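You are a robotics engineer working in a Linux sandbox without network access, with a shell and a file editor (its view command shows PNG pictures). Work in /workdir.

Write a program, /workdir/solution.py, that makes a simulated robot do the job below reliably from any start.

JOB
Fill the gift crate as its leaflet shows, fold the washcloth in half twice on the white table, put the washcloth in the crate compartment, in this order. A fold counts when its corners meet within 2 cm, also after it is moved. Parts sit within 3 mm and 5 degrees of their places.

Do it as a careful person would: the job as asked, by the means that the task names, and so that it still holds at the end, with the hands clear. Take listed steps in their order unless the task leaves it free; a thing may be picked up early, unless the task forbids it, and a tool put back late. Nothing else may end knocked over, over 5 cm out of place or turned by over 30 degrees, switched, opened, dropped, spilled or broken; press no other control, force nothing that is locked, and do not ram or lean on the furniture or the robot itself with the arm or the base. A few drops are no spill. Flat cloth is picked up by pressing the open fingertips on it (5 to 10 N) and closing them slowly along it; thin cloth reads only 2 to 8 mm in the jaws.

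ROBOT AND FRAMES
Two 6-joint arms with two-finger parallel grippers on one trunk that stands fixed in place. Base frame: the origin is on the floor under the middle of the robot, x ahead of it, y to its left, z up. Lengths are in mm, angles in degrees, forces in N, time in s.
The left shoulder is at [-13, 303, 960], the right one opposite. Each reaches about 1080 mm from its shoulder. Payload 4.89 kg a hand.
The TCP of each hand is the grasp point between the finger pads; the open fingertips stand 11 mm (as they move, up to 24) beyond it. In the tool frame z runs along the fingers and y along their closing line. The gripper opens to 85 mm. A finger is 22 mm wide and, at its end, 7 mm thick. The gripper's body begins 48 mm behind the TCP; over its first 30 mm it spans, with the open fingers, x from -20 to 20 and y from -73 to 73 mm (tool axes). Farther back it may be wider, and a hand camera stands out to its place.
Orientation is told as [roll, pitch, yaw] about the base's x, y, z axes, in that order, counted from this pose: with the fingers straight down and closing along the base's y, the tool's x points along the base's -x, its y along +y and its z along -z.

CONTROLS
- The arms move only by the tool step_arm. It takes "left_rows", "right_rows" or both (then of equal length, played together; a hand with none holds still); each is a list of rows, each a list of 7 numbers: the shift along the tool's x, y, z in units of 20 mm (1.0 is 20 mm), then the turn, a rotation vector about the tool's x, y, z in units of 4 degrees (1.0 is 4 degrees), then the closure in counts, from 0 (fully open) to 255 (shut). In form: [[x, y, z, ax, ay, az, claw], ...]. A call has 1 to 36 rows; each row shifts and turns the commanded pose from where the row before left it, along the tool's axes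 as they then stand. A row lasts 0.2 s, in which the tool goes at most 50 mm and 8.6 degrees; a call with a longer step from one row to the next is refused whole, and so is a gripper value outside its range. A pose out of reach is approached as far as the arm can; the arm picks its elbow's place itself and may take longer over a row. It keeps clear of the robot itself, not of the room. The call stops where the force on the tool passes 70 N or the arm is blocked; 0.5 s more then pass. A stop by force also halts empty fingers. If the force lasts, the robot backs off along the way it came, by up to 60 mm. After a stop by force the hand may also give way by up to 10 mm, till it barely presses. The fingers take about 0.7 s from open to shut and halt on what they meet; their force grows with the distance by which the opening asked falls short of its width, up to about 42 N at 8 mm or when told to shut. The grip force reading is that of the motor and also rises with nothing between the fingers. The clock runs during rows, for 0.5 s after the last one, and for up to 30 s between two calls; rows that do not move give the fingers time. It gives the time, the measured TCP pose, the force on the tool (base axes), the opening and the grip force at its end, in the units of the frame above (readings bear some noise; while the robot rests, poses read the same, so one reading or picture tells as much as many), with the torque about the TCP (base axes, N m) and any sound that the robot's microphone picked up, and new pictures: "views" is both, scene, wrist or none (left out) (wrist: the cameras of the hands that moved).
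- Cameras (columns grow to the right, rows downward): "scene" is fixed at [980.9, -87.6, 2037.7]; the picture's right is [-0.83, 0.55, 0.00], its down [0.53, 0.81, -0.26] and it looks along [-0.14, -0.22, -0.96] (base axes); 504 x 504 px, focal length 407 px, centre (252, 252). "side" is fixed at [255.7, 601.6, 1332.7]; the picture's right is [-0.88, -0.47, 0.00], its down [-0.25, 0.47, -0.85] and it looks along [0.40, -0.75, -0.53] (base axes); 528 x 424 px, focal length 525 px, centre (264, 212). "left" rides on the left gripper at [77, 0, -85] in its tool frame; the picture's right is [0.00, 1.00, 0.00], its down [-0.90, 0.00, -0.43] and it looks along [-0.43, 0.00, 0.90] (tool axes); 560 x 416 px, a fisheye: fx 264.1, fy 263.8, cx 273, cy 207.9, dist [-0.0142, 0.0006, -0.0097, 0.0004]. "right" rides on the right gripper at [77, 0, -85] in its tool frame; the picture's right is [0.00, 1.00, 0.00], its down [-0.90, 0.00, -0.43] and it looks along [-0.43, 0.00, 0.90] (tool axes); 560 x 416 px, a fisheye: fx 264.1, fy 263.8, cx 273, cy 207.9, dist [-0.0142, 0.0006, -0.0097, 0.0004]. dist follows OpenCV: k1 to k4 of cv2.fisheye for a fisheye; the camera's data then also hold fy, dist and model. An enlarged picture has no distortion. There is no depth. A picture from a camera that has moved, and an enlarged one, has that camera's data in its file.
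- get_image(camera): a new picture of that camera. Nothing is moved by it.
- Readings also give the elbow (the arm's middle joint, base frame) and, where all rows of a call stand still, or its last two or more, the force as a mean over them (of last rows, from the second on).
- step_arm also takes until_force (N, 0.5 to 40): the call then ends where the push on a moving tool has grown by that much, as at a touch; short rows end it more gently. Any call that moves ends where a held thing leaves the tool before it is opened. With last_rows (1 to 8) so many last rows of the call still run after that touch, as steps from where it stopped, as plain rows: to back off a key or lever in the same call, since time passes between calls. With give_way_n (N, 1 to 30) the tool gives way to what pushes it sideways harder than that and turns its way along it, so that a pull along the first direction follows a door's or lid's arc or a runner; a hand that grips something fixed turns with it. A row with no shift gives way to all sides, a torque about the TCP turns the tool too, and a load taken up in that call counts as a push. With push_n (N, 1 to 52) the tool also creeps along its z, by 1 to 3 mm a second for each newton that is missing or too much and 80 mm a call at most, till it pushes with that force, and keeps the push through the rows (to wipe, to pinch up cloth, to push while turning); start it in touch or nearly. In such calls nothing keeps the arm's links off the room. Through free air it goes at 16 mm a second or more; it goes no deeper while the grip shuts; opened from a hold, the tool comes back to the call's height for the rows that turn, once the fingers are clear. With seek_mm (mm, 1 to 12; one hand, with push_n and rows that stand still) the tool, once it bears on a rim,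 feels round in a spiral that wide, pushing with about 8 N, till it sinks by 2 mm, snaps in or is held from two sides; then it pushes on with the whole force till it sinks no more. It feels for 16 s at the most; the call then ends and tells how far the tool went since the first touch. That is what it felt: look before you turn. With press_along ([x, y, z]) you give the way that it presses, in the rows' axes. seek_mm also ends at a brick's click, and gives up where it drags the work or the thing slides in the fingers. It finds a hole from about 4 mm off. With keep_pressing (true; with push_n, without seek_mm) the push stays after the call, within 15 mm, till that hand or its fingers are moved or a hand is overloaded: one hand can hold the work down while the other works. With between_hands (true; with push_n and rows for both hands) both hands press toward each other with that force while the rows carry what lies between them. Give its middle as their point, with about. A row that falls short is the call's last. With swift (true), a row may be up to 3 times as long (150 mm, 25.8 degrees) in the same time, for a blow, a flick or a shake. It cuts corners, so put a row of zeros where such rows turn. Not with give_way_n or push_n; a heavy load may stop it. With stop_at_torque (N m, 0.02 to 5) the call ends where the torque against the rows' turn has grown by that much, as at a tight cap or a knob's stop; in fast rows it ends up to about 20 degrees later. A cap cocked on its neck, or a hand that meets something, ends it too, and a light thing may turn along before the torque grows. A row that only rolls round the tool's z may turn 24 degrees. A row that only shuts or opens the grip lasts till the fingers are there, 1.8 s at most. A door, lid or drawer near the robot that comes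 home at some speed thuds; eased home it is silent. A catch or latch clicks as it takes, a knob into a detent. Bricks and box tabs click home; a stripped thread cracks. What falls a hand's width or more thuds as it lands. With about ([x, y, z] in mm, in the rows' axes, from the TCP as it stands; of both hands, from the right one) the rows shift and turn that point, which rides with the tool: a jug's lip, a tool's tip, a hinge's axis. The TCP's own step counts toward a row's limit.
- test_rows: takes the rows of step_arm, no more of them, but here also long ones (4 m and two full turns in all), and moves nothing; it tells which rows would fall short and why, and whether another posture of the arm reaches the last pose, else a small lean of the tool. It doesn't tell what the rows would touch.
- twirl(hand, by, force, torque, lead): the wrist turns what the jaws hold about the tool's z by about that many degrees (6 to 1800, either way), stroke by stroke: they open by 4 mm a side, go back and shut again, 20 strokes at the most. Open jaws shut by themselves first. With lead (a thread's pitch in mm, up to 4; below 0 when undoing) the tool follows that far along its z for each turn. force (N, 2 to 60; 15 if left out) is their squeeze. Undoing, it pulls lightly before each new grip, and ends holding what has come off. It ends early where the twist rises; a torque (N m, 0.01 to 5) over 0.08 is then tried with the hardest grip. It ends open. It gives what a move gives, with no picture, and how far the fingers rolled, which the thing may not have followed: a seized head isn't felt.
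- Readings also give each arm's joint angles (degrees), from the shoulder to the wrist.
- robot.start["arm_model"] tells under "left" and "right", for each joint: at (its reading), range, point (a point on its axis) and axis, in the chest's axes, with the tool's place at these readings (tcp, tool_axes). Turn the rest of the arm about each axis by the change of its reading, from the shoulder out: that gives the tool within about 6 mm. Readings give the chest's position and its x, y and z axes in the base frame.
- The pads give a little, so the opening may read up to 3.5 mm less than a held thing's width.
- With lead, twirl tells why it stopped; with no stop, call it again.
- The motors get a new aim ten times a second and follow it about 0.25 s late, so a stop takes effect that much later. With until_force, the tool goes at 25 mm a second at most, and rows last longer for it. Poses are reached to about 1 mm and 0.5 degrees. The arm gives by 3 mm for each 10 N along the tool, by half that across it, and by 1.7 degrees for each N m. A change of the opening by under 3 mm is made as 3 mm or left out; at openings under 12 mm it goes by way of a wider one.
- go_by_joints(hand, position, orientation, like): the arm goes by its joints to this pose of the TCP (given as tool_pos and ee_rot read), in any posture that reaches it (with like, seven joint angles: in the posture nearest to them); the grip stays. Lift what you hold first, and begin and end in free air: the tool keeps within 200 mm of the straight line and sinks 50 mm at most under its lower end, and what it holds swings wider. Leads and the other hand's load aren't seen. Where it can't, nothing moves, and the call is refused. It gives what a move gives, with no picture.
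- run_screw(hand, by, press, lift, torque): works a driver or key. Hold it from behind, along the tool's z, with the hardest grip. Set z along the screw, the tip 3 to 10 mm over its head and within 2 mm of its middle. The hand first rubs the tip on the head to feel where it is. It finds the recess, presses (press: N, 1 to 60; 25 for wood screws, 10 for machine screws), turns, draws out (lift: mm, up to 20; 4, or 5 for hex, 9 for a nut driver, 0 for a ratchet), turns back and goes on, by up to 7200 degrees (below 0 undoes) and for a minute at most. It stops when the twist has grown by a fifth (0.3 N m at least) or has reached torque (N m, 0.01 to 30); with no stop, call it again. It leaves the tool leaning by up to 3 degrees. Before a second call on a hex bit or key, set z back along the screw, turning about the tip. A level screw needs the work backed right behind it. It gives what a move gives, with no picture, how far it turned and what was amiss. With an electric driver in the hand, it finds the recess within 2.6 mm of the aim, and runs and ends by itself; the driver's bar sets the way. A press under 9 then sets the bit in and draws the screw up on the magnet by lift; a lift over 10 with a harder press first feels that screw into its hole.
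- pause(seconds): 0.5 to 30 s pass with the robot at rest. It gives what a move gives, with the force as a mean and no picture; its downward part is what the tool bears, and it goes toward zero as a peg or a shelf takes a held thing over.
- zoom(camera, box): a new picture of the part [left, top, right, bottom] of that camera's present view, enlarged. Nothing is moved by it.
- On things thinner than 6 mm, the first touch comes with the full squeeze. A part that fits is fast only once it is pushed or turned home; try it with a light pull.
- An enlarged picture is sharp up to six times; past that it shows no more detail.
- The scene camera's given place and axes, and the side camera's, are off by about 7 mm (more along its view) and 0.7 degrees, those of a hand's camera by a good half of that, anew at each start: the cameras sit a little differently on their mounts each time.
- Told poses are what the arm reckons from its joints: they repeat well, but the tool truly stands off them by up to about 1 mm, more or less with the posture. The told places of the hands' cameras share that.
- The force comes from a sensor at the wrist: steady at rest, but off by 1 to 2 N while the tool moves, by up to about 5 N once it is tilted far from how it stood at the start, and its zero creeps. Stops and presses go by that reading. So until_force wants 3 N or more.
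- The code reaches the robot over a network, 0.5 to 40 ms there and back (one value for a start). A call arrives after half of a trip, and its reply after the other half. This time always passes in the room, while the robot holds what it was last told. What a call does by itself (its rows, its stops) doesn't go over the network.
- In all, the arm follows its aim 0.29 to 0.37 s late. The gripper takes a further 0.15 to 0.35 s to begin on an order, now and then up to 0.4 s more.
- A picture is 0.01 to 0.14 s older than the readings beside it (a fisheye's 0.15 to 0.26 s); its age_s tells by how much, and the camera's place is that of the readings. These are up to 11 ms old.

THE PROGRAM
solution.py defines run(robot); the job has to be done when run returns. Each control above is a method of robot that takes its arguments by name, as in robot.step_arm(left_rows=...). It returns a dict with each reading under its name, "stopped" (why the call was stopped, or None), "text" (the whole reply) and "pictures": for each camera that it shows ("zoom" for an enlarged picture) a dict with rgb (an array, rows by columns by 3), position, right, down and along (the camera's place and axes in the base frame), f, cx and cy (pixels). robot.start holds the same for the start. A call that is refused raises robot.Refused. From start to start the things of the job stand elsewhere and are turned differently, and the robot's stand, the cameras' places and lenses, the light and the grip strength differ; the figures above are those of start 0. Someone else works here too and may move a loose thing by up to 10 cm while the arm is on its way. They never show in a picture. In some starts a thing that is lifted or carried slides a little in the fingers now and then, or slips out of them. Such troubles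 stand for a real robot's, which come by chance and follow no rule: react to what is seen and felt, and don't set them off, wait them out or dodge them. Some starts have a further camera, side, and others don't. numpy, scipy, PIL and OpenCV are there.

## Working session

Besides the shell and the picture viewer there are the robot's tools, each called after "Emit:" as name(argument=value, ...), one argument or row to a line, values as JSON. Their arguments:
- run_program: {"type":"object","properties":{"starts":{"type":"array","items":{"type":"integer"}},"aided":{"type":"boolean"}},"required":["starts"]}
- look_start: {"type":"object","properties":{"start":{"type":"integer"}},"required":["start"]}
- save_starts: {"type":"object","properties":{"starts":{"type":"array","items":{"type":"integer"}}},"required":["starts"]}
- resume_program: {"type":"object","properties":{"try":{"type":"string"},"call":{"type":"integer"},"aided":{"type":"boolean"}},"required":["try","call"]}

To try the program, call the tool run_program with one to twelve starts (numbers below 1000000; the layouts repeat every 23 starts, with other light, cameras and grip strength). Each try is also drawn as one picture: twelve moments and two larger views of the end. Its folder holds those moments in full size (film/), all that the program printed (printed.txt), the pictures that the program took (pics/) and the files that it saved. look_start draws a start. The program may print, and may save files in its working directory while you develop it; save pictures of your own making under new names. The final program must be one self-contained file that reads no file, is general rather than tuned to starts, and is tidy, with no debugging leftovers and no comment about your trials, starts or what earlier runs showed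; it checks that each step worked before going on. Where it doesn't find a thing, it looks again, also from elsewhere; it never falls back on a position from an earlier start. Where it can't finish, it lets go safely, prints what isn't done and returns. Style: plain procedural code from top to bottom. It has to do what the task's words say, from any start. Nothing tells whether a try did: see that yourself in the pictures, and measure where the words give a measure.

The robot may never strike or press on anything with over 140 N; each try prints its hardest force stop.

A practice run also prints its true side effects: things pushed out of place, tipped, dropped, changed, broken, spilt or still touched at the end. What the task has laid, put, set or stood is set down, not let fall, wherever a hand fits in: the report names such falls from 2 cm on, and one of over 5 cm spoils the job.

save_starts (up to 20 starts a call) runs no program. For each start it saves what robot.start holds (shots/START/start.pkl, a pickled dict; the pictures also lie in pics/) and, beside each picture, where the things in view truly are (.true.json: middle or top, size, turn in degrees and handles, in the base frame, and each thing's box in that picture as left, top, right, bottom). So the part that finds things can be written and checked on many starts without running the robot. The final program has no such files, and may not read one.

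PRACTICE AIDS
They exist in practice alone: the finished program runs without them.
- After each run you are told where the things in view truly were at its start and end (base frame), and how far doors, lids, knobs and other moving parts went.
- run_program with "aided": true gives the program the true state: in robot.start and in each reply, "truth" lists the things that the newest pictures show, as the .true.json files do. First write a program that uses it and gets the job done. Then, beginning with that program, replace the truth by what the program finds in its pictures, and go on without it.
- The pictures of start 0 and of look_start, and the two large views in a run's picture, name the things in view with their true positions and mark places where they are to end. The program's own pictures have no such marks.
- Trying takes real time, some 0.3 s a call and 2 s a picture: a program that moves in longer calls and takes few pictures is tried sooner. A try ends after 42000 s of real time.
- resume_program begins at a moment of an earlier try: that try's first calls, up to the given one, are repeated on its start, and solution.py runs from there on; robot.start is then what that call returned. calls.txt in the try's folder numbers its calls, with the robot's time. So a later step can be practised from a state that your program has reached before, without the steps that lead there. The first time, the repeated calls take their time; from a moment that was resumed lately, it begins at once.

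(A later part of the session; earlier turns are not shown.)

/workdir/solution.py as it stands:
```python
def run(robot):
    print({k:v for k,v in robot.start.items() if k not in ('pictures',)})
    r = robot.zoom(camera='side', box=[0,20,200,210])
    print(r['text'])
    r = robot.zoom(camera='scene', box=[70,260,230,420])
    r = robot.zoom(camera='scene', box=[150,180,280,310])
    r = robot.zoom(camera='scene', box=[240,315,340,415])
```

View /workdir/runs/002_start0/pics/001_zoom.png

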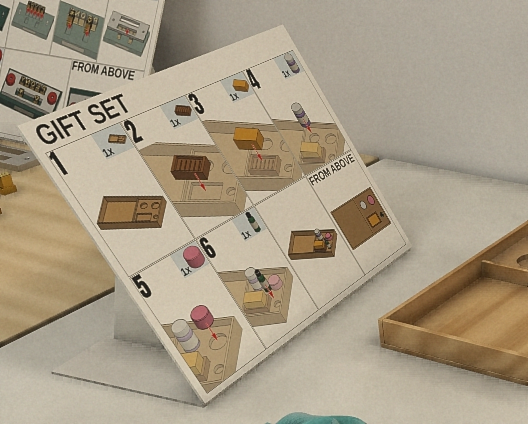

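View /workdir/runs/002_start0/pics/002_zoom.png

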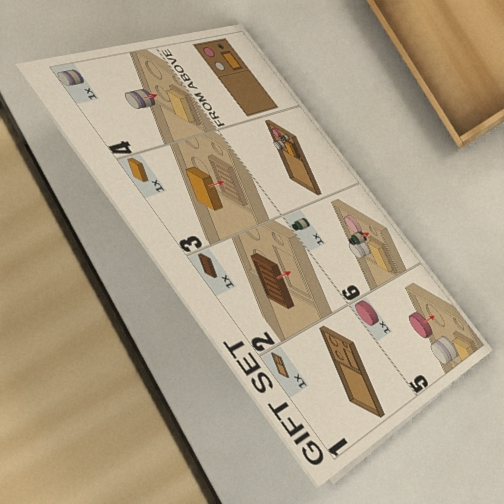

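View /workdir/runs/002_start0/pics/003_zoom.png

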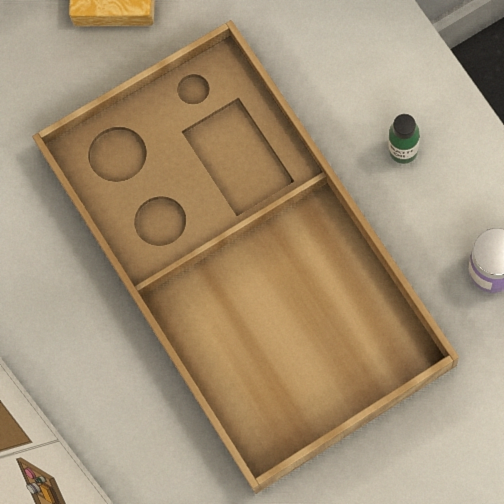

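View /workdir/runs/002_start0/pics/004_zoom.png

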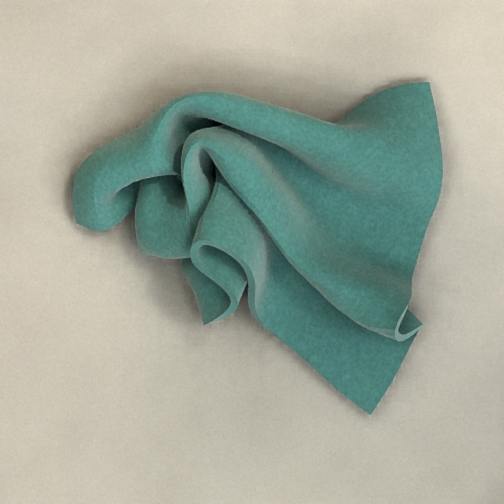

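View /workdir/runs/002_start0/film.png

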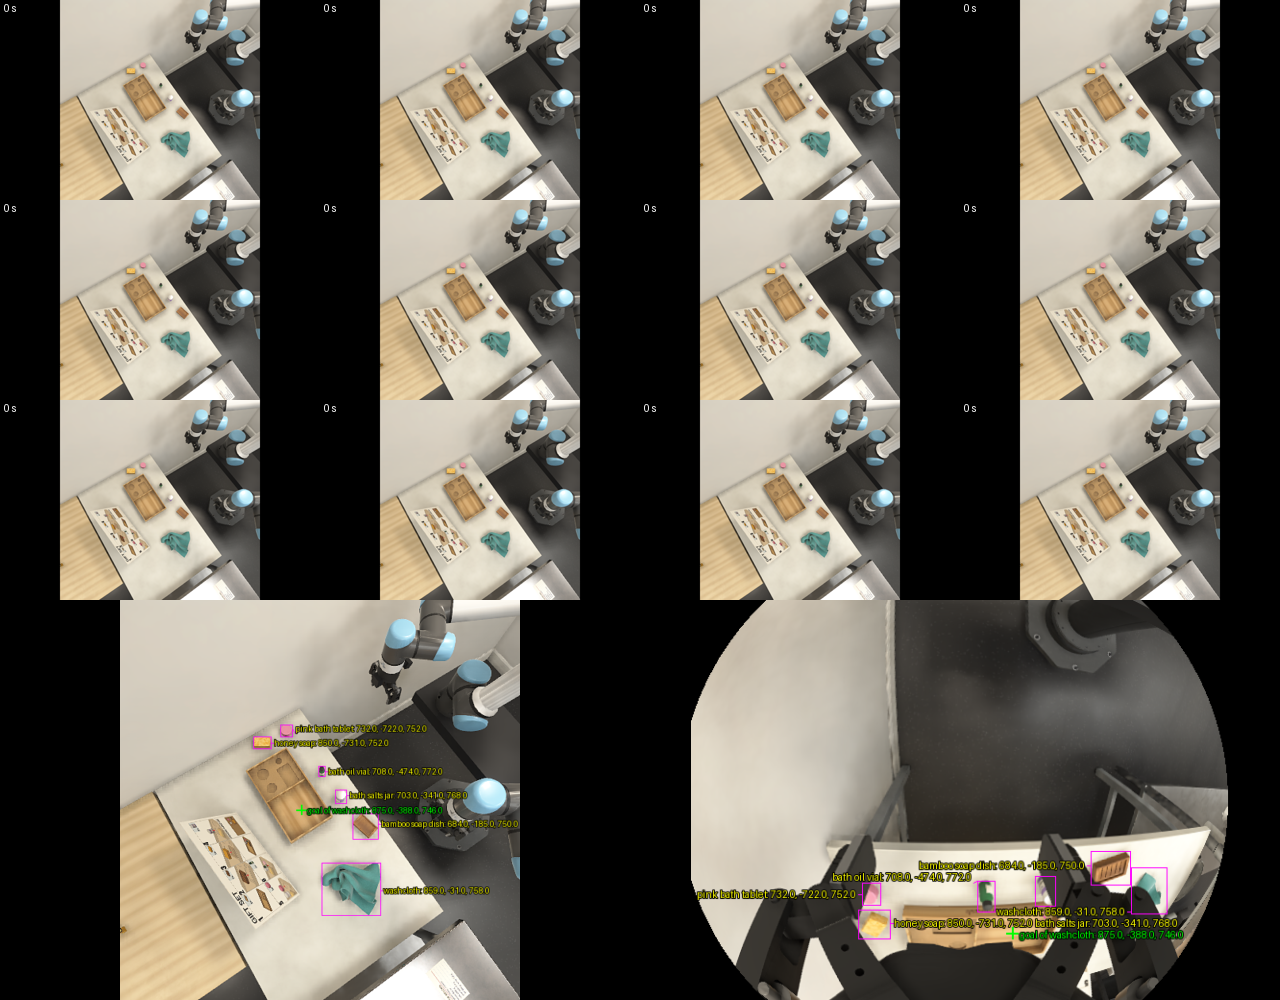

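```bash
cd /workdir; cat > /tmp/m.py <<'EOF'
import pickle, numpy as np, cv2, json
ims=[];ims2=[]
for s in range(12):
    d=pickle.load(open(f'shots/{s}/start.pkl','rb'))
    print(s, list(d['pictures']), d['left_tool_pos'], d['left_ee_rot'], d['right_tool_pos'], d['right_ee_rot'], d['chest position'], d['pictures']['scene']['position'], d['pictures']['scene']['f'], d['pictures']['scene']['rgb'].shape)
    ims.append(d['pictures']['scene']['rgb'])
    if 'side' in d['pictures']: ims2.append(d['pictures']['side']['rgb']); print('   side', d['pictures']['side']['position'])
    for t in json.load(open(f'shots/{s}/pics/000_scene.true.json'))['things']:
        t.pop('box',None); t.pop('tilt',None)
        print('    ',t)
for k in range(2):
    M=np.vstack([np.hstack(ims[k*6+i*3:k*6+i*3+3]) for i in range(2)])
    cv2.imwrite(f'pics/scenes{k}.png',M[...,::-1])
while len(ims2)%3: ims2.append(ims2[0]*0)
M=np.vstack([np.hstack(ims2[i*3:i*3+3]) for i in range(len(ims2)//3)])
cv2.imwrite(f'pics/sides.png',M[...,::-1])
EOF
python3 /tmp/m.py
```

```text
0 ['scene', 'right', 'left', 'side'] [558.3, -47.7, 1075.8] [0.0, 0.1, 0.0] [412.5, -534.5, 1021.1] [0.0, 0.0, 0.0] [0.1, 0.1, 960.0] [ 980.9  -87.6 2037.7] 407.0 (504, 504, 3)
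   side [ 255.7  601.6 1332.7]
     {'name': 'bamboo soap dish', 'centre': [684.0, -185.0, 750.0], 'size': [90.0, 56.0, 20.0], 'yaw': 104.0, 'foot_top_z': [740.0, 760.0]}
     {'name': 'honey soap', 'centre': [850.0, -731.0, 752.0], 'size': [72.0, 45.0, 25.0], 'yaw': -32.0, 'foot_top_z': [740.0, 765.0]}
     {'name': 'bath salts jar', 'centre': [703.0, -341.0, 768.0], 'size': [42.0, 42.0, 56.0], 'yaw': 4.0, 'foot_top_z': [740.0, 796.0]}
     {'name': 'pink bath tablet', 'centre': [732.0, -722.0, 752.0], 'size': [48.0, 48.0, 24.0], 'yaw': -116.0, 'foot_top_z': [740.0, 764.0]}
     {'name': 'bath oil vial', 'centre': [708.0, -474.0, 772.0], 'size': [26.0, 26.0, 64.0], 'yaw': 135.0, 'foot_top_z': [740.0, 804.0]}
     {'name': 'washcloth', 'centre': [859.0, -31.0, 758.0], 'corners': [[956.0, -85.0, 743.0], [871.0, 104.0, 743.0], [727.0, -36.0, 743.0], [870.0, -112.0, 759.0]], 'top_z': 800.0, 'own_corners': [[918.0, 10.0, 743.0], [956.0, -85.0, 743.0], [727.0, -36.0, 743.0], [871.0, 104.0, 743.0]], 'lies_open': 0.36}
     {'name': 'white table', 'top': [980.0, -272.0, 740.0], 'size': [1024.0, 700.0], 'yaw': -90.0}
     {'name': 'crate compartment', 'top': [875.0, -388.0, 746.0], 'size': [189.0, 188.0], 'yaw': -90.0}
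1 ['scene', 'right', 'left', 'side'] [473.1, -31.3, 1013.3] [0.0, 0.0, 0.0] [565.8, -572.4, 1056.7] [0.0, -0.1, 0.0] [0.1, -0.1, 960.2] [ 837.5 -462.8 2023.5] 477.8 (504, 504, 3)
   side [ 375.6  247.9 1781.6]
     {'name': 'bamboo soap dish', 'centre': [736.0, -215.0, 750.0], 'size': [90.0, 56.0, 20.0], 'yaw': -86.0, 'foot_top_z': [740.0, 760.0]}
     {'name': 'honey soap', 'centre': [703.0, -386.0, 752.0], 'size': [72.0, 45.0, 25.0], 'yaw': -83.0, 'foot_top_z': [740.0, 765.0]}
     {'name': 'bath salts jar', 'centre': [862.0, -731.0, 768.0], 'size': [42.0, 42.0, 56.0], 'yaw': 65.0, 'foot_top_z': [740.0, 796.0]}
     {'name': 'pink bath tablet', 'centre': [744.0, -728.0, 752.0], 'size': [48.0, 48.0, 24.0], 'yaw': 180.0, 'foot_top_z': [740.0, 764.0]}
     {'name': 'bath oil vial', 'centre': [688.0, -492.0, 772.0], 'size': [26.0, 26.0, 64.0], 'yaw': 118.0, 'foot_top_z': [740.0, 804.0]}
     {'name': 'washcloth', 'centre': [779.0, 17.0, 756.0], 'corners': [[850.0, -79.0, 743.0], [846.0, 132.0, 744.0], [650.0, 73.0, 743.0], [756.0, -61.0, 759.0]], 'top_z': 790.0, 'own_corners': [[854.0, 31.0, 745.0], [850.0, -79.0, 743.0], [650.0, 73.0, 743.0], [846.0, 132.0, 744.0]], 'lies_open': 0.39}
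     {'name': 'white table', 'top': [980.0, -272.0, 740.0], 'size': [1024.0, 700.0], 'yaw': -90.0}
     {'name': 'crate compartment', 'top': [875.0, -388.0, 746.0], 'size': [189.0, 188.0], 'yaw': -90.0}
     {'name': 'gift crate', 'centre': [875.0, -467.0, 757.0], 'size': [360.0, 200.0, 34.0], 'yaw': -90.0, 'foot_top_z': [740.0, 774.0]}
2 ['scene', 'right', 'left', 'side'] [542.5, 140.4, 1052.7] [0.0, 0.0, -0.1] [571.9, -369.2, 1082.5] [-0.2, -0.1, 0.0] [0.1, -0.0, 960.0] [1227.8  -30.2 2003.2] 433.4 (504, 504, 3)
   side [ 273.5  724.2 1483.3]
     {'name': 'bamboo soap dish', 'centre': [779.0, -6.0, 750.0], 'size': [90.0, 56.0, 20.0], 'yaw': 65.0, 'foot_top_z': [740.0, 760.0]}
     {'name': 'honey soap', 'centre': [695.0, -178.0, 752.0], 'size': [72.0, 45.0, 25.0], 'yaw': -125.0, 'foot_top_z': [740.0, 765.0]}
     {'name': 'bath salts jar', 'centre': [666.0, -364.0, 768.0], 'size': [42.0, 42.0, 56.0], 'yaw': 46.0, 'foot_top_z': [740.0, 796.0]}
     {'name': 'pink bath tablet', 'centre': [660.0, -442.0, 752.0], 'size': [48.0, 48.0, 24.0], 'yaw': -105.0, 'foot_top_z': [740.0, 764.0]}
     {'name': 'bath oil vial', 'centre': [741.0, -456.0, 772.0], 'size': [26.0, 26.0, 64.0], 'yaw': 100.0, 'foot_top_z': [740.0, 804.0]}
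     {'name': 'washcloth', 'centre': [834.0, 189.0, 758.0], 'corners': [[907.0, 99.0, 743.0], [897.0, 303.0, 744.0], [715.0, 239.0, 743.0], [815.0, 110.0, 759.0]], 'top_z': 796.0, 'own_corners': [[918.0, 191.0, 750.0], [907.0, 99.0, 743.0], [715.0, 239.0, 743.0], [897.0, 303.0, 744.0]], 'lies_open': 0.35}
     {'name': 'white table', 'top': [980.0, -72.0, 740.0], 'size': [1024.0, 700.0], 'yaw': -90.0}
     {'name': 'crate compartment', 'top': [875.0, -188.0, 746.0], 'size': [189.0, 188.0], 'yaw': -90.0}
3 ['scene', 'right', 'left', 'side'] [548.3, 115.9, 983.2] [-0.1, 0.0, 0.2] [643.6, -349.6, 1081.6] [0.0, -0.1, 0.1] [-0.3, 0.1, 959.8] [ 612.1  226.  1980.3] 428.4 (504, 504, 3)
   side [ 312.8 1085.4 2295.8]
     {'name': 'bamboo soap dish', 'centre': [696.0, -9.0, 750.0], 'size': [90.0, 56.0, 20.0], 'yaw': -51.0, 'foot_top_z': [740.0, 760.0]}
     {'name': 'honey soap', 'centre': [706.0, -205.0, 752.0], 'size': [72.0, 45.0, 25.0], 'yaw': 1.0, 'foot_top_z': [740.0, 765.0]}
     {'name': 'bath salts jar', 'centre': [701.0, -285.0, 768.0], 'size': [42.0, 42.0, 56.0], 'yaw': -41.0, 'foot_top_z': [740.0, 796.0]}
     {'name': 'pink bath tablet', 'centre': [784.0, -518.0, 752.0], 'size': [48.0, 48.0, 24.0], 'yaw': -50.0, 'foot_top_z': [740.0, 764.0]}
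     {'name': 'bath oil vial', 'centre': [723.0, -437.0, 772.0], 'size': [26.0, 26.0, 64.0], 'yaw': 60.0, 'foot_top_z': [740.0, 804.0]}
     {'name': 'washcloth', 'centre': [840.0, 161.0, 756.0], 'corners': [[894.0, 48.0, 743.0], [927.0, 267.0, 743.0], [711.0, 232.0, 743.0], [860.0, 49.0, 744.0]], 'top_z': 801.0, 'own_corners': [[928.0, 139.0, 743.0], [894.0, 48.0, 743.0], [711.0, 232.0, 743.0], [927.0, 267.0, 743.0]], 'lies_open': 0.43}
     {'name': 'white table', 'top': [980.0, -72.0, 740.0], 'size': [1024.0, 700.0], 'yaw': -90.0}
     {'name': 'crate compartment', 'top': [875.0, -188.0, 746.0], 'size': [189.0, 188.0], 'yaw': -90.0}
     {'name': 'gift crate', 'centre': [875.0, -267.0, 757.0], 'size': [360.0, 200.0, 34.0], 'yaw': -90.0, 'foot_top_z': [740.0, 774.0]}
4 ['scene', 'right', 'left', 'side'] [555.0, 76.9, 1082.4] [0.0, 0.0, 0.0] [530.5, -303.0, 1034.6] [-0.1, 0.1, 0.1] [-0.0, 0.1, 959.9] [1002.5 -265.3 2038.7] 392.0 (504, 504, 3)
   side [ 495.1  540.1 1812.2]
     {'name': 'bamboo soap dish', 'centre': [666.0, 27.0, 750.0], 'size': [90.0, 56.0, 20.0], 'yaw': 88.0, 'foot_top_z': [740.0, 760.0]}
     {'name': 'honey soap', 'centre': [707.0, -218.0, 752.0], 'size': [72.0, 45.0, 25.0], 'yaw': 119.0, 'foot_top_z': [740.0, 765.0]}
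     {'name': 'bath salts jar', 'centre': [694.0, -532.0, 768.0], 'size': [42.0, 42.0, 56.0], 'yaw': -173.0, 'foot_top_z': [740.0, 796.0]}
     {'name': 'pink bath tablet', 'centre': [710.0, -446.0, 752.0], 'size': [48.0, 48.0, 24.0], 'yaw': -163.0, 'foot_top_z': [740.0, 764.0]}
     {'name': 'bath oil vial', 'centre': [657.0, -352.0, 772.0], 'size': [26.0, 26.0, 64.0], 'yaw': -169.0, 'foot_top_z': [740.0, 804.0]}
     {'name': 'washcloth', 'centre': [802.0, 160.0, 758.0], 'corners': [[884.0, 75.0, 743.0], [857.0, 279.0, 744.0], [663.0, 187.0, 744.0], [734.0, 112.0, 743.0]], 'top_z': 808.0, 'own_corners': [[859.0, 180.0, 743.0], [884.0, 75.0, 743.0], [663.0, 187.0, 744.0], [857.0, 279.0, 744.0]], 'lies_open': 0.4}
     {'name': 'white table', 'top': [980.0, -72.0, 740.0], 'size': [1024.0, 700.0], 'yaw': -90.0}
     {'name': 'crate compartment', 'top': [875.0, -188.0, 746.0], 'size': [189.0, 188.0], 'yaw': -90.0}
     {'name': 'gift crate', 'centre': [875.0, -267.0, 757.0], 'size': [360.0, 200.0, 34.0], 'yaw': -90.0, 'foot_top_z': [740.0, 774.0]}
5 ['scene', 'right', 'left', 'side'] [628.1, 135.2, 1067.1] [-0.1, 0.1, -0.1] [659.2, -413.9, 1009.9] [0.0, 0.0, 0.0] [-0.0, 0.0, 960.1] [1025.2 -217.7 2045.5] 382.0 (504, 504, 3)
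   side [  95.8  660.9 1092.7]
     {'name': 'bamboo soap dish', 'centre': [764.0, -178.0, 750.0], 'size': [90.0, 56.0, 20.0], 'yaw': -118.0, 'foot_top_z': [740.0, 760.0]}
     {'name': 'honey soap', 'centre': [771.0, -320.0, 752.0], 'size': [72.0, 45.0, 25.0], 'yaw': -83.0, 'foot_top_z': [740.0, 765.0]}
     {'name': 'bath salts jar', 'centre': [773.0, -431.0, 768.0], 'size': [42.0, 42.0, 56.0], 'yaw': 150.0, 'foot_top_z': [740.0, 796.0]}
     {'name': 'pink bath tablet', 'centre': [834.0, -576.0, 752.0], 'size': [48.0, 48.0, 24.0], 'yaw': -141.0, 'foot_top_z': [740.0, 764.0]}
     {'name': 'bath oil vial', 'centre': [705.0, -284.0, 772.0], 'size': [26.0, 26.0, 64.0], 'yaw': 5.0, 'foot_top_z': [740.0, 804.0]}
     {'name': 'washcloth', 'centre': [844.0, 84.0, 757.0], 'corners': [[926.0, -1.0, 743.0], [895.0, 196.0, 744.0], [718.0, 132.0, 743.0], [844.0, -4.0, 743.0]], 'top_z': 801.0, 'own_corners': [[926.0, 101.0, 743.0], [926.0, -1.0, 743.0], [718.0, 132.0, 743.0], [895.0, 196.0, 744.0]], 'lies_open': 0.36}
     {'name': 'white table', 'top': [1030.0, -122.0, 740.0], 'size': [1024.0, 700.0], 'yaw': -90.0}
     {'name': 'crate compartment', 'top': [925.0, -238.0, 746.0], 'size': [189.0, 188.0], 'yaw': -90.0}
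     {'name': 'gift crate', 'centre': [925.0, -317.0, 757.0], 'size': [360.0, 200.0, 34.0], 'yaw': -90.0, 'foot_top_z': [740.0, 774.0]}
6 ['scene', 'right', 'left', 'side'] [540.2, 151.2, 1048.0] [0.0, 0.0, 0.0] [612.5, -363.2, 985.3] [0.1, 0.0, 0.1] [-0.1, -0.1, 960.1] [1001.5  -62.8 2039.7] 422.6 (504, 504, 3)
   side [ 469.8  659.8 1690.3]
     {'name': 'bamboo soap dish', 'centre': [680.0, -5.0, 750.0], 'size': [90.0, 56.0, 20.0], 'yaw': 1.0, 'foot_top_z': [740.0, 760.0]}
     {'name': 'honey soap', 'centre': [712.0, -303.0, 752.0], 'size': [72.0, 45.0, 25.0], 'yaw': 154.0, 'foot_top_z': [740.0, 765.0]}
     {'name': 'bath salts jar', 'centre': [856.0, -491.0, 768.0], 'size': [42.0, 42.0, 56.0], 'yaw': -9.0, 'foot_top_z': [740.0, 796.0]}
     {'name': 'pink bath tablet', 'centre': [734.0, -497.0, 752.0], 'size': [48.0, 48.0, 24.0], 'yaw': 13.0, 'foot_top_z': [740.0, 764.0]}
     {'name': 'bath oil vial', 'centre': [656.0, -426.0, 772.0], 'size': [26.0, 26.0, 64.0], 'yaw': 33.0, 'foot_top_z': [740.0, 804.0]}
     {'name': 'washcloth', 'centre': [884.0, 158.0, 760.0], 'corners': [[973.0, 87.0, 743.0], [905.0, 290.0, 743.0], [755.0, 180.0, 743.0], [888.0, 81.0, 761.0]], 'top_z': 802.0, 'own_corners': [[962.0, 188.0, 743.0], [973.0, 87.0, 743.0], [755.0, 180.0, 743.0], [905.0, 290.0, 743.0]], 'lies_open': 0.35}
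     {'name': 'white table', 'top': [980.0, -72.0, 740.0], 'size': [1024.0, 700.0], 'yaw': -90.0}
     {'name': 'crate compartment', 'top': [875.0, -188.0, 746.0], 'size': [189.0, 188.0], 'yaw': -90.0}
     {'name': 'gift crate', 'centre': [875.0, -267.0, 757.0], 'size': [360.0, 200.0, 34.0], 'yaw': -90.0, 'foot_top_z': [740.0, 774.0]}
7 ['scene', 'right', 'left', 'side'] [550.4, 107.4, 986.4] [-0.1, -0.1, -0.1] [594.3, -505.8, 987.9] [0.0, -0.1, -0.1] [0.0, 0.1, 960.0] [ 443.  -189.3 1953.3] 516.6 (504, 504, 3)
   side [ 529.3  536.3 1722.8]
     {'name': 'bamboo soap dish', 'centre': [710.0, -274.0, 750.0], 'size': [90.0, 56.0, 20.0], 'yaw': -67.0, 'foot_top_z': [740.0, 760.0]}
     {'name': 'honey soap', 'centre': [707.0, -393.0, 752.0], 'size': [72.0, 45.0, 25.0], 'yaw': 112.0, 'foot_top_z': [740.0, 765.0]}
     {'name': 'bath salts jar', 'centre': [705.0, -115.0, 768.0], 'size': [42.0, 42.0, 56.0], 'yaw': 9.0, 'foot_top_z': [740.0, 796.0]}
     {'name': 'pink bath tablet', 'centre': [909.0, -632.0, 752.0], 'size': [48.0, 48.0, 24.0], 'yaw': -88.0, 'foot_top_z': [740.0, 764.0]}
     {'name': 'bath oil vial', 'centre': [679.0, -479.0, 772.0], 'size': [26.0, 26.0, 64.0], 'yaw': -107.0, 'foot_top_z': [740.0, 804.0]}
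     {'name': 'washcloth', 'centre': [850.0, 43.0, 757.0], 'corners': [[955.0, -14.0, 743.0], [869.0, 176.0, 744.0], [706.0, 34.0, 743.0], [913.0, -40.0, 745.0]], 'top_z': 801.0, 'own_corners': [[935.0, 75.0, 744.0], [955.0, -14.0, 743.0], [706.0, 34.0, 743.0], [869.0, 176.0, 744.0]], 'lies_open': 0.42}
     {'name': 'white table', 'top': [980.0, -172.0, 740.0], 'size': [1024.0, 700.0], 'yaw': -90.0}
     {'name': 'crate compartment', 'top': [875.0, -288.0, 746.0], 'size': [189.0, 188.0], 'yaw': -90.0}
     {'name': 'gift crate', 'centre': [875.0, -367.0, 757.0], 'size': [360.0, 200.0, 34.0], 'yaw': -90.0, 'foot_top_z': [740.0, 774.0]}
8 ['scene', 'right', 'left', 'side'] [561.0, 1.2, 1084.7] [0.0, 0.0, 0.1] [637.1, -461.0, 1003.3] [0.0, -0.1, -0.1] [0.2, -0.0, 960.1] [ 907.5  -20.4 2047.8] 415.1 (504, 504, 3)
   side [ 255.5  709.6 1295.3]
     {'name': 'bamboo soap dish', 'centre': [696.0, -109.0, 750.0], 'size': [90.0, 56.0, 20.0], 'yaw': 131.0, 'foot_top_z': [740.0, 760.0]}
     {'name': 'honey soap', 'centre': [775.0, -635.0, 752.0], 'size': [72.0, 45.0, 25.0], 'yaw': -77.0, 'foot_top_z': [740.0, 765.0]}
     {'name': 'bath salts jar', 'centre': [702.0, -294.0, 768.0], 'size': [42.0, 42.0, 56.0], 'yaw': -76.0, 'foot_top_z': [740.0, 796.0]}
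     {'name': 'pink bath tablet', 'centre': [715.0, -498.0, 752.0], 'size': [48.0, 48.0, 24.0], 'yaw': -92.0, 'foot_top_z': [740.0, 764.0]}
     {'name': 'bath oil vial', 'centre': [730.0, -439.0, 772.0], 'size': [26.0, 26.0, 64.0], 'yaw': -80.0, 'foot_top_z': [740.0, 804.0]}
     {'name': 'washcloth', 'centre': [835.0, 79.0, 757.0], 'corners': [[951.0, 40.0, 743.0], [818.0, 208.0, 744.0], [694.0, 50.0, 743.0], [912.0, 11.0, 760.0]], 'top_z': 798.0, 'own_corners': [[912.0, 131.0, 746.0], [951.0, 40.0, 743.0], [694.0, 50.0, 743.0], [818.0, 208.0, 744.0]], 'lies_open': 0.39}
     {'name': 'white table', 'top': [980.0, -172.0, 740.0], 'size': [1024.0, 700.0], 'yaw': -90.0}
     {'name': 'crate compartment', 'top': [875.0, -288.0, 746.0], 'size': [189.0, 188.0], 'yaw': -90.0}
     {'name': 'gift crate', 'centre': [875.0, -367.0, 757.0], 'size': [360.0, 200.0, 34.0], 'yaw': -90.0, 'foot_top_z': [740.0, 774.0]}
9 ['scene', 'right', 'left', 'side'] [555.9, 68.7, 1027.8] [0.0, 0.0, 0.0] [540.6, -413.1, 994.6] [0.1, 0.1, 0.0] [0.1, 0.0, 960.0] [ 534.5 -328.  1956.2] 374.9 (504, 504, 3)
   side [ 855.   640.6 1789.8]
     {'name': 'bamboo soap dish', 'centre': [702.0, 44.0, 750.0], 'size': [90.0, 56.0, 20.0], 'yaw': -117.0, 'foot_top_z': [740.0, 760.0]}
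     {'name': 'honey soap', 'centre': [708.0, -312.0, 752.0], 'size': [72.0, 45.0, 25.0], 'yaw': -123.0, 'foot_top_z': [740.0, 765.0]}
     {'name': 'bath salts jar', 'centre': [814.0, -505.0, 768.0], 'size': [42.0, 42.0, 56.0], 'yaw': -148.0, 'foot_top_z': [740.0, 796.0]}
     {'name': 'pink bath tablet', 'centre': [689.0, -520.0, 752.0], 'size': [48.0, 48.0, 24.0], 'yaw': 158.0, 'foot_top_z': [740.0, 764.0]}
     {'name': 'bath oil vial', 'centre': [721.0, -440.0, 772.0], 'size': [26.0, 26.0, 64.0], 'yaw': 78.0, 'foot_top_z': [740.0, 804.0]}
     {'name': 'washcloth', 'centre': [865.0, 165.0, 758.0], 'corners': [[966.0, 128.0, 751.0], [889.0, 283.0, 744.0], [731.0, 161.0, 744.0], [853.0, 96.0, 745.0]], 'top_z': 805.0, 'own_corners': [[941.0, 203.0, 743.0], [966.0, 128.0, 751.0], [731.0, 161.0, 744.0], [889.0, 283.0, 744.0]], 'lies_open': 0.35}
     {'name': 'white table', 'top': [980.0, -72.0, 740.0], 'size': [1024.0, 700.0], 'yaw': -90.0}
     {'name': 'crate compartment', 'top': [875.0, -188.0, 746.0], 'size': [189.0, 188.0], 'yaw': -90.0}
     {'name': 'gift crate', 'centre': [875.0, -267.0, 757.0], 'size': [360.0, 200.0, 34.0], 'yaw': -90.0, 'foot_top_z': [740.0, 774.0]}
10 ['scene', 'right', 'left', 'side'] [612.5, 97.2, 988.6] [0.0, 0.0, -0.1] [257.1, -601.3, 1068.8] [0.1, 0.0, 0.0] [-0.0, -0.0, 959.9] [ 525.8 -349.9 2051.4] 467.1 (504, 504, 3)
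   side [ 755.4  545.3 1835.4]
     {'name': 'bamboo soap dish', 'centre': [747.0, -120.0, 750.0], 'size': [90.0, 56.0, 20.0], 'yaw': 70.0, 'foot_top_z': [740.0, 760.0]}
     {'name': 'honey soap', 'centre': [697.0, -323.0, 752.0], 'size': [72.0, 45.0, 25.0], 'yaw': -118.0, 'foot_top_z': [740.0, 765.0]}
     {'name': 'bath salts jar', 'centre': [713.0, -663.0, 768.0], 'size': [42.0, 42.0, 56.0], 'yaw': 114.0, 'foot_top_z': [740.0, 796.0]}
     {'name': 'pink bath tablet', 'centre': [681.0, -581.0, 752.0], 'size': [48.0, 48.0, 24.0], 'yaw': -63.0, 'foot_top_z': [740.0, 764.0]}
     {'name': 'bath oil vial', 'centre': [711.0, -515.0, 772.0], 'size': [26.0, 26.0, 64.0], 'yaw': -73.0, 'foot_top_z': [740.0, 804.0]}
     {'name': 'washcloth', 'centre': [888.0, 36.0, 758.0], 'corners': [[992.0, -8.0, 754.0], [916.0, 152.0, 744.0], [752.0, 20.0, 744.0], [880.0, -33.0, 746.0]], 'top_z': 806.0, 'own_corners': [[974.0, 62.0, 747.0], [992.0, -8.0, 754.0], [752.0, 20.0, 744.0], [916.0, 152.0, 744.0]], 'lies_open': 0.36}
     {'name': 'white table', 'top': [980.0, -172.0, 740.0], 'size': [1024.0, 700.0], 'yaw': -90.0}
     {'name': 'crate compartment', 'top': [875.0, -288.0, 746.0], 'size': [189.0, 188.0], 'yaw': -90.0}
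     {'name': 'batch card', 'centre': [790.0, 490.0, 890.0], 'size': [127.0, 76.0, 0.0], 'yaw': -87.0, 'foot_top_z': [890.0, 890.0]}
11 ['scene', 'right', 'left', 'side'] [591.4, 74.1, 1015.7] [0.0, 0.0, 0.0] [545.8, -500.1, 1035.5] [0.0, -0.1, 0.0] [0.2, 0.2, 960.0] [ 354.1   25.4 2279.7] 584.4 (504, 504, 3)
   side [1034.3 1106.4 1650.8]
     {'name': 'bamboo soap dish', 'centre': [712.0, -161.0, 750.0], 'size': [90.0, 56.0, 20.0], 'yaw': 60.0, 'foot_top_z': [740.0, 760.0]}
     {'name': 'honey soap', 'centre': [726.0, -348.0, 752.0], 'size': [72.0, 45.0, 25.0], 'yaw': 85.0, 'foot_top_z': [740.0, 765.0]}
     {'name': 'bath salts jar', 'centre': [710.0, -457.0, 768.0], 'size': [42.0, 42.0, 56.0], 'yaw': 15.0, 'foot_top_z': [740.0, 796.0]}
     {'name': 'pink bath tablet', 'centre': [644.0, -447.0, 752.0], 'size': [48.0, 48.0, 24.0], 'yaw': 179.0, 'foot_top_z': [740.0, 764.0]}
     {'name': 'bath oil vial', 'centre': [720.0, -634.0, 772.0], 'size': [26.0, 26.0, 64.0], 'yaw': 53.0, 'foot_top_z': [740.0, 804.0]}
     {'name': 'washcloth', 'centre': [864.0, 34.0, 757.0], 'corners': [[978.0, -5.0, 743.0], [834.0, 168.0, 743.0], [736.0, 22.0, 743.0], [925.0, -41.0, 759.0]], 'top_z': 789.0, 'own_corners': [[938.0, 84.0, 743.0], [978.0, -5.0, 743.0], [736.0, 22.0, 743.0], [834.0, 168.0, 743.0]], 'lies_open': 0.37}
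     {'name': 'white table', 'top': [980.0, -172.0, 740.0], 'size': [1024.0, 700.0], 'yaw': -90.0}
     {'name': 'crate compartment', 'top': [875.0, -288.0, 746.0], 'size': [189.0, 188.0], 'yaw': -90.0}
     {'name': 'gift crate', 'centre': [875.0, -367.0, 757.0], 'size': [360.0, 200.0, 34.0], 'yaw': -90.0, 'foot_top_z': [740.0, 774.0]}
```

View /workdir/pics/scenes0.png

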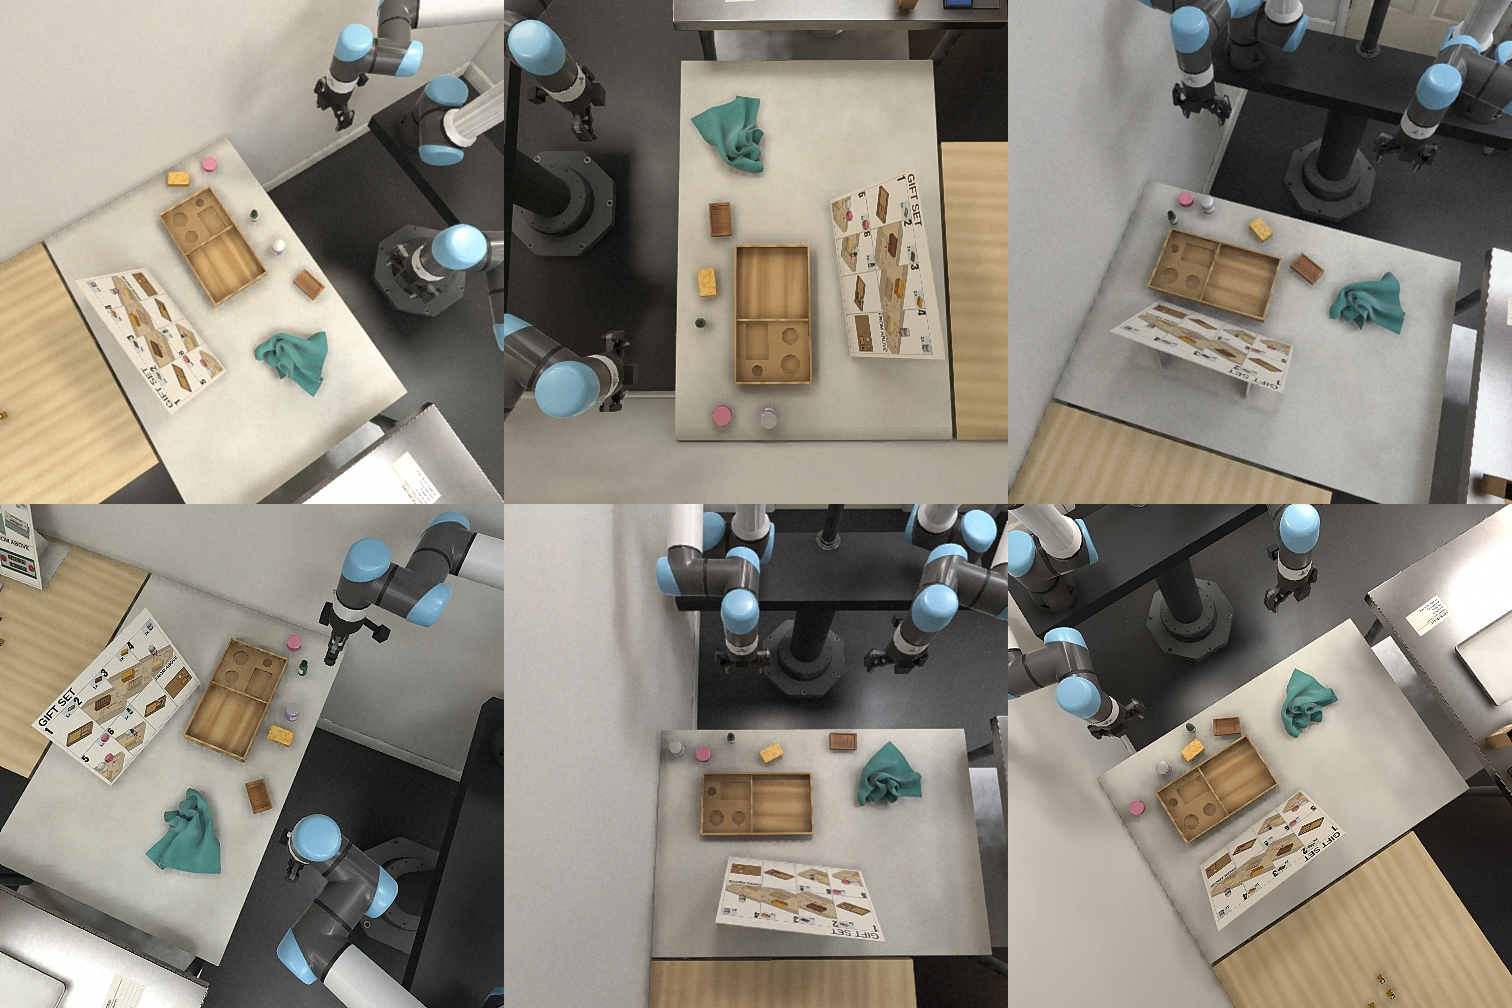

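View /workdir/pics/scenes1.png

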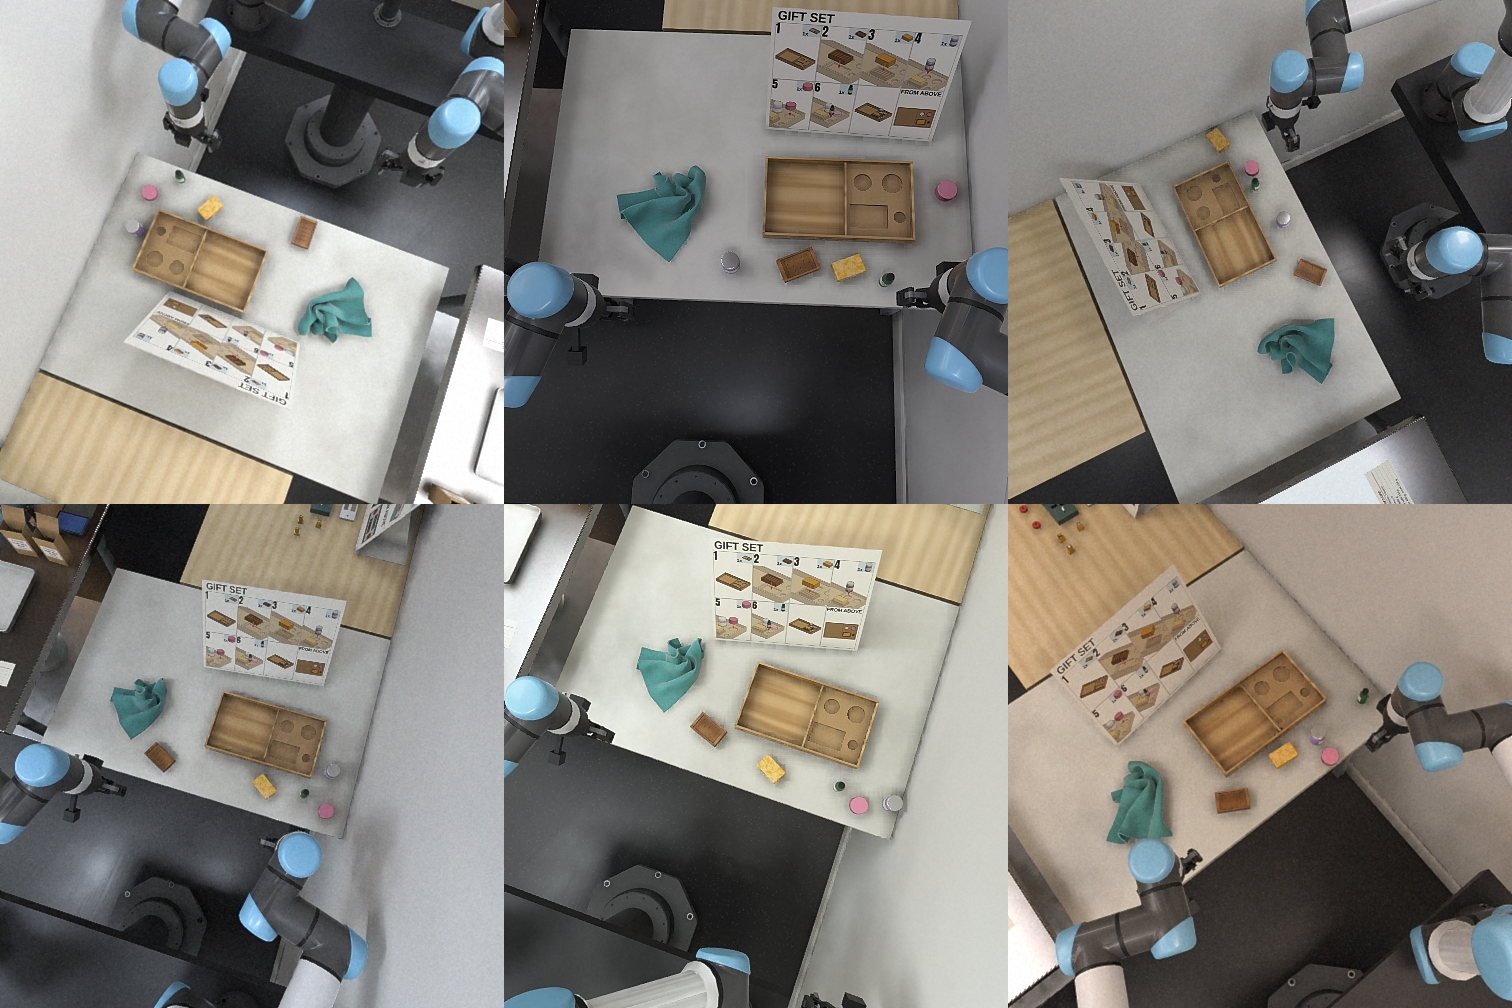

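```bash
mkdir -p /workdir/dev && cd /workdir/dev && cat > lib0.py <<'EOF'
import time
import numpy as np, cv2
from scipy.spatial.transform import Rotation as Rot, Slerp
DOWN = np.diag([-1.0, 1.0, -1.0])
S = {}
def ori(yaw=0, pitch=0, roll=0):
    return Rot.from_euler('xyz', [roll, pitch, yaw], degrees=True).as_matrix() @ DOWN
def note(r):
    for h in ('left', 'right'):
        if h + '_tool_pos' in r:
            S[h] = (np.array(r[h + '_tool_pos'], float), Rot.from_euler('xyz', r[h + '_ee_rot'], degrees=True).as_matrix() @ DOWN)
    S['r'] = r
    return r
def rows_for(h, way, claw):
    p, R = S[h]; rows = []
    for i, (q, Q) in enumerate(way):
        c = claw[i] if np.ndim(claw) else claw
        rows.append([*(R.T @ (q - p) / 20), *(Rot.from_matrix(R.T @ Q).as_rotvec(degrees=True) / 4), float(c)])
        p, R = q, Q
    return [[float(v) for v in r] for r in rows]
def line(a, b, n):
    sl = Slerp([0, 1], Rot.from_matrix([a[1], b[1]]))
    return [(a[0] + (np.array(b[0], float) - a[0]) * t, sl(t).as_matrix()) for t in np.arange(1, n + 1) / n]
def nsteps(a, b, step=40, turn=8):
    return max(1, int(np.ceil(np.linalg.norm(np.array(b[0]) - a[0]) / step)), int(np.ceil(np.degrees(Rot.from_matrix(a[1].T @ b[1]).magnitude()) / turn)))
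CL = {'left': 0, 'right': 0}
def move(robot, goals, step=40, claw=None, **kw):
    goals = {h: (np.array(g[0], float), S[h][1] if g[1] is None else g[1]) for h, g in goals.items()}
    n = min(36, max(nsteps(S[h], g, step) for h, g in goals.items()))
    if claw is not None:
        for h in goals: CL[h] = claw
    t = time.time()
    r = note(robot.step_arm(**{h + '_rows': rows_for(h, line(S[h], g, n), CL[h]) for h, g in goals.items()}, **kw))
    for h in goals:
        print('%.1f' % r['clock'], h, 'aim', goals[h][0].round(1), 'at', r[h + '_tool_pos'], r[h + '_ee_rot'], 'F', r[h + '_force'], 'w', r[h + '_grip_width'], r['stopped'], 'n', n, 'real %.1f' % (time.time() - t))
    return r
def truth(r, name):
    return next((t for t in r['truth'] if t['name'] == name), None)
EOF
cat > e1.py <<'EOF'
def run(robot):
    note(robot.start)
    r = move(robot, {'right': ([760, -560, 900], ori(0))}, views='wrist')
    print(r['text'])
    r = robot.zoom(camera='right', box=[140, 150, 420, 400]); print(r['text']); print({k:v for k,v in r['pictures']['zoom'].items() if k!='rgb'})
    r = move(robot, {'right': ([860, -560, 900], ori(0, -25))}, views='wrist')
    r = robot.zoom(camera='right', box=[140, 50, 420, 300])
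    r = move(robot, {'right': ([860, -560, 900], ori(90, 0))}, views='wrist')
    r = move(robot, {'right': ([860, -560, 900], ori(180, 0))}, views='wrist')
    print(r['text'])
    r = robot.zoom(camera='right', box=[140, 50, 420, 300])
    r = robot.test_rows(right_rows=[[10,0,0,0,0,0,0]]); print(r)
    for c in (50,100,150,200,230,255,0):
        r = note(robot.step_arm(right_rows=[[0,0,0,0,0,0,c]], views='wrist' if c in(150,255) else 'none')); print(c, r['clock'], r['right_grip_width'], r['right_grip_force'])
    t=time.time(); robot.pause(seconds=5); print(time.time()-t)
EOF
cat lib0.py e1.py > ../solution.py
```

```text
(no output)
```

Emit:
run_program(
  starts=[0],
  aided=true,
)

```text
start 0: the program ran to its end; ended at 25 s after 16 calls; force stops 0; side effects: none; picture: runs/003_start0/film.png
truly, at the start (base frame, mm): bamboo soap dish middle [684.0, -185.0, 750.0], turned 104.0 degrees; honey soap middle [850.0, -731.0, 752.0], turned -32.0 degrees; bath salts jar middle [703.0, -341.0, 768.0], turned 4.0 degrees; pink bath tablet middle [732.0, -722.0, 752.0], turned -116.0 degrees; bath oil vial middle [708.0, -474.0, 772.0], turned 135.0 degrees; washcloth middle [859.0, -31.0, 758.0], its own corners [[918.0, 10.0, 743.0], [956.0, -85.0, 743.0], [727.0, -36.0, 743.0], [871.0, 104.0, 743.0]], 36% lying open; white table top [980.0, -272.0, 740.0], turned -90.0 degrees; crate compartment top [875.0, -388.0, 746.0], turned -90.0 degrees
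truly, at the end (base frame, mm): bamboo soap dish middle [684.0, -185.0, 750.0], turned 104.0 degrees; honey soap middle [850.0, -731.0, 752.0], turned -32.0 degrees; bath salts jar middle [703.0, -341.0, 768.0], turned 4.0 degrees; pink bath tablet middle [732.0, -722.0, 752.0], turned -116.0 degrees; bath oil vial middle [708.0, -474.0, 772.0], turned 135.0 degrees; washcloth middle [859.0, -31.0, 758.0], its own corners [[918.0, 10.0, 743.0], [956.0, -85.0, 743.0], [727.0, -36.0, 743.0], [871.0, 104.0, 743.0]], 36% lying open; white table top [980.0, -272.0, 740.0], turned -90.0 degrees; crate compartment top [875.0, -388.0, 746.0], turned -90.0 degrees; gift crate middle [875.0, -467.0, 757.0], turned -90.0 degrees; gift set leaflet middle [1169.0, -301.0, 873.0], turned -84.0 degrees
t_grip_force: 0.0
right_joint angles: [-19.2, 49.3, 0.0, 54.6, 103.8, 90.5, -175.5]
right_elbow: [367.1, -519.0, 1237.0]
right hand out of reach, approached as far as the arm can: row 10 (row 10: joint 6 at its end (1 is at the shoulder); short by 1.0 mm and 7.0 degrees)
right joints allow a turn about the tool's z of: [350.0, 0.0]
chest position: [0.1, 0.1, 960.0]
chest axes: [[1.0, 0.0, 0.0], [0.0, 1.0, 0.0], [0.0, 0.0, 1.0]]
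{'stopped': None, 'text': 'right hand would fall short: row 1 (row 1: joint 3, 6 at its end (1 is at the shoulder); short by 102.0 mm and 1.0 degrees; no clear posture reaches the last pose from here)', 'right hand would fall short': 'row 1 (row 1: joint 3, 6 at its end (1 is at the shoulder); short by 102.0 mm and 1.0 degrees; no clear posture reaches the last pose from here)', 'truth': [{'name': 'bamboo soap dish', 'centre': [684.0, -185.0, 750.0], 'size': [90.0, 56.0, 20.0], 'yaw': 104.0, 'tilt': 0, 'foot_top_z': [740.0, 760.0]}, {'name': 'honey soap', 'centre': [850.0, -731.0, 752.0], 'size': [72.0, 45.0, 25.0], 'yaw': -32.0, 'tilt': 0, 'foot_top_z': [740.0, 765.0]}, {'name': 'bath salts jar', 'centre': [703.0, -341.0, 768.0], 'size': [42.0, 42.0, 56.0], 'yaw': 4.0, 'tilt': 0, 'foot_top_z': [740.0, 796.0]}, {'name': 'pink bath tablet', 'centre': [732.0, -722.0, 752.0], 'size': [48.0, 48.0, 24.0], 'yaw': -116.0, 'tilt': 0, 'foot_top_z': [740.0, 764.0]}, {'name': 'bath oil vial', 'centre': [708.0, -474.0, 772.0], 'size': [26.0, 26.0, 64.0], 'yaw': 135.0, 'tilt': 0, 'foot_top_z': [740.0, 804.0]}, {'name': 'washcloth', 'centre': [859.0, -31.0, 758.0], 'corners': [[956.0, -85.0, 743.0], [871.0, 104.0, 743.0], [727.0, -36.0, 743.0], [870.0, -112.0, 759.0]], 'top_z': 800.0, 'own_corners': [[918.0, 10.0, 743.0], [956.0, -85.0, 743.0], [727.0, -36.0, 743.0], [871.0, 104.0, 743.0]], 'lies_open': 0.36}, {'name': 'white table', 'top': [980.0, -272.0, 740.0], 'size': [1024.0, 700.0], 'yaw': -90.0}, {'name': 'crate compartment', 'top': [875.0, -388.0, 746.0], 'size': [189.0, 188.0], 'yaw': -90.0}, {'name': 'gift crate', 'centre': [875.0, -467.0, 757.0], 'size': [360.0, 200.0, 34.0], 'yaw': -90.0, 'tilt': 0, 'foot_top_z': [740.0, 774.0]}, {'name': 'gift set leaflet', 'centre': [1169.0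, -301.0, 873.0], 'size': [420.0, 193.0, 265.0], 'yaw': -84.0, 'tilt': 0, 'foot_top_z': [740.0, 1005.0]}], 'pictures': {}}
50 11.6 68.3 0.0
100 12.8 52.4 0.1
150 14.1 35.4 0.1
200 15.3 18.4 0.0
230 16.6 8.5 0.1
255 17.9 0.0 33.6
0 19.8 84.7 0.0
11.781005382537842
```

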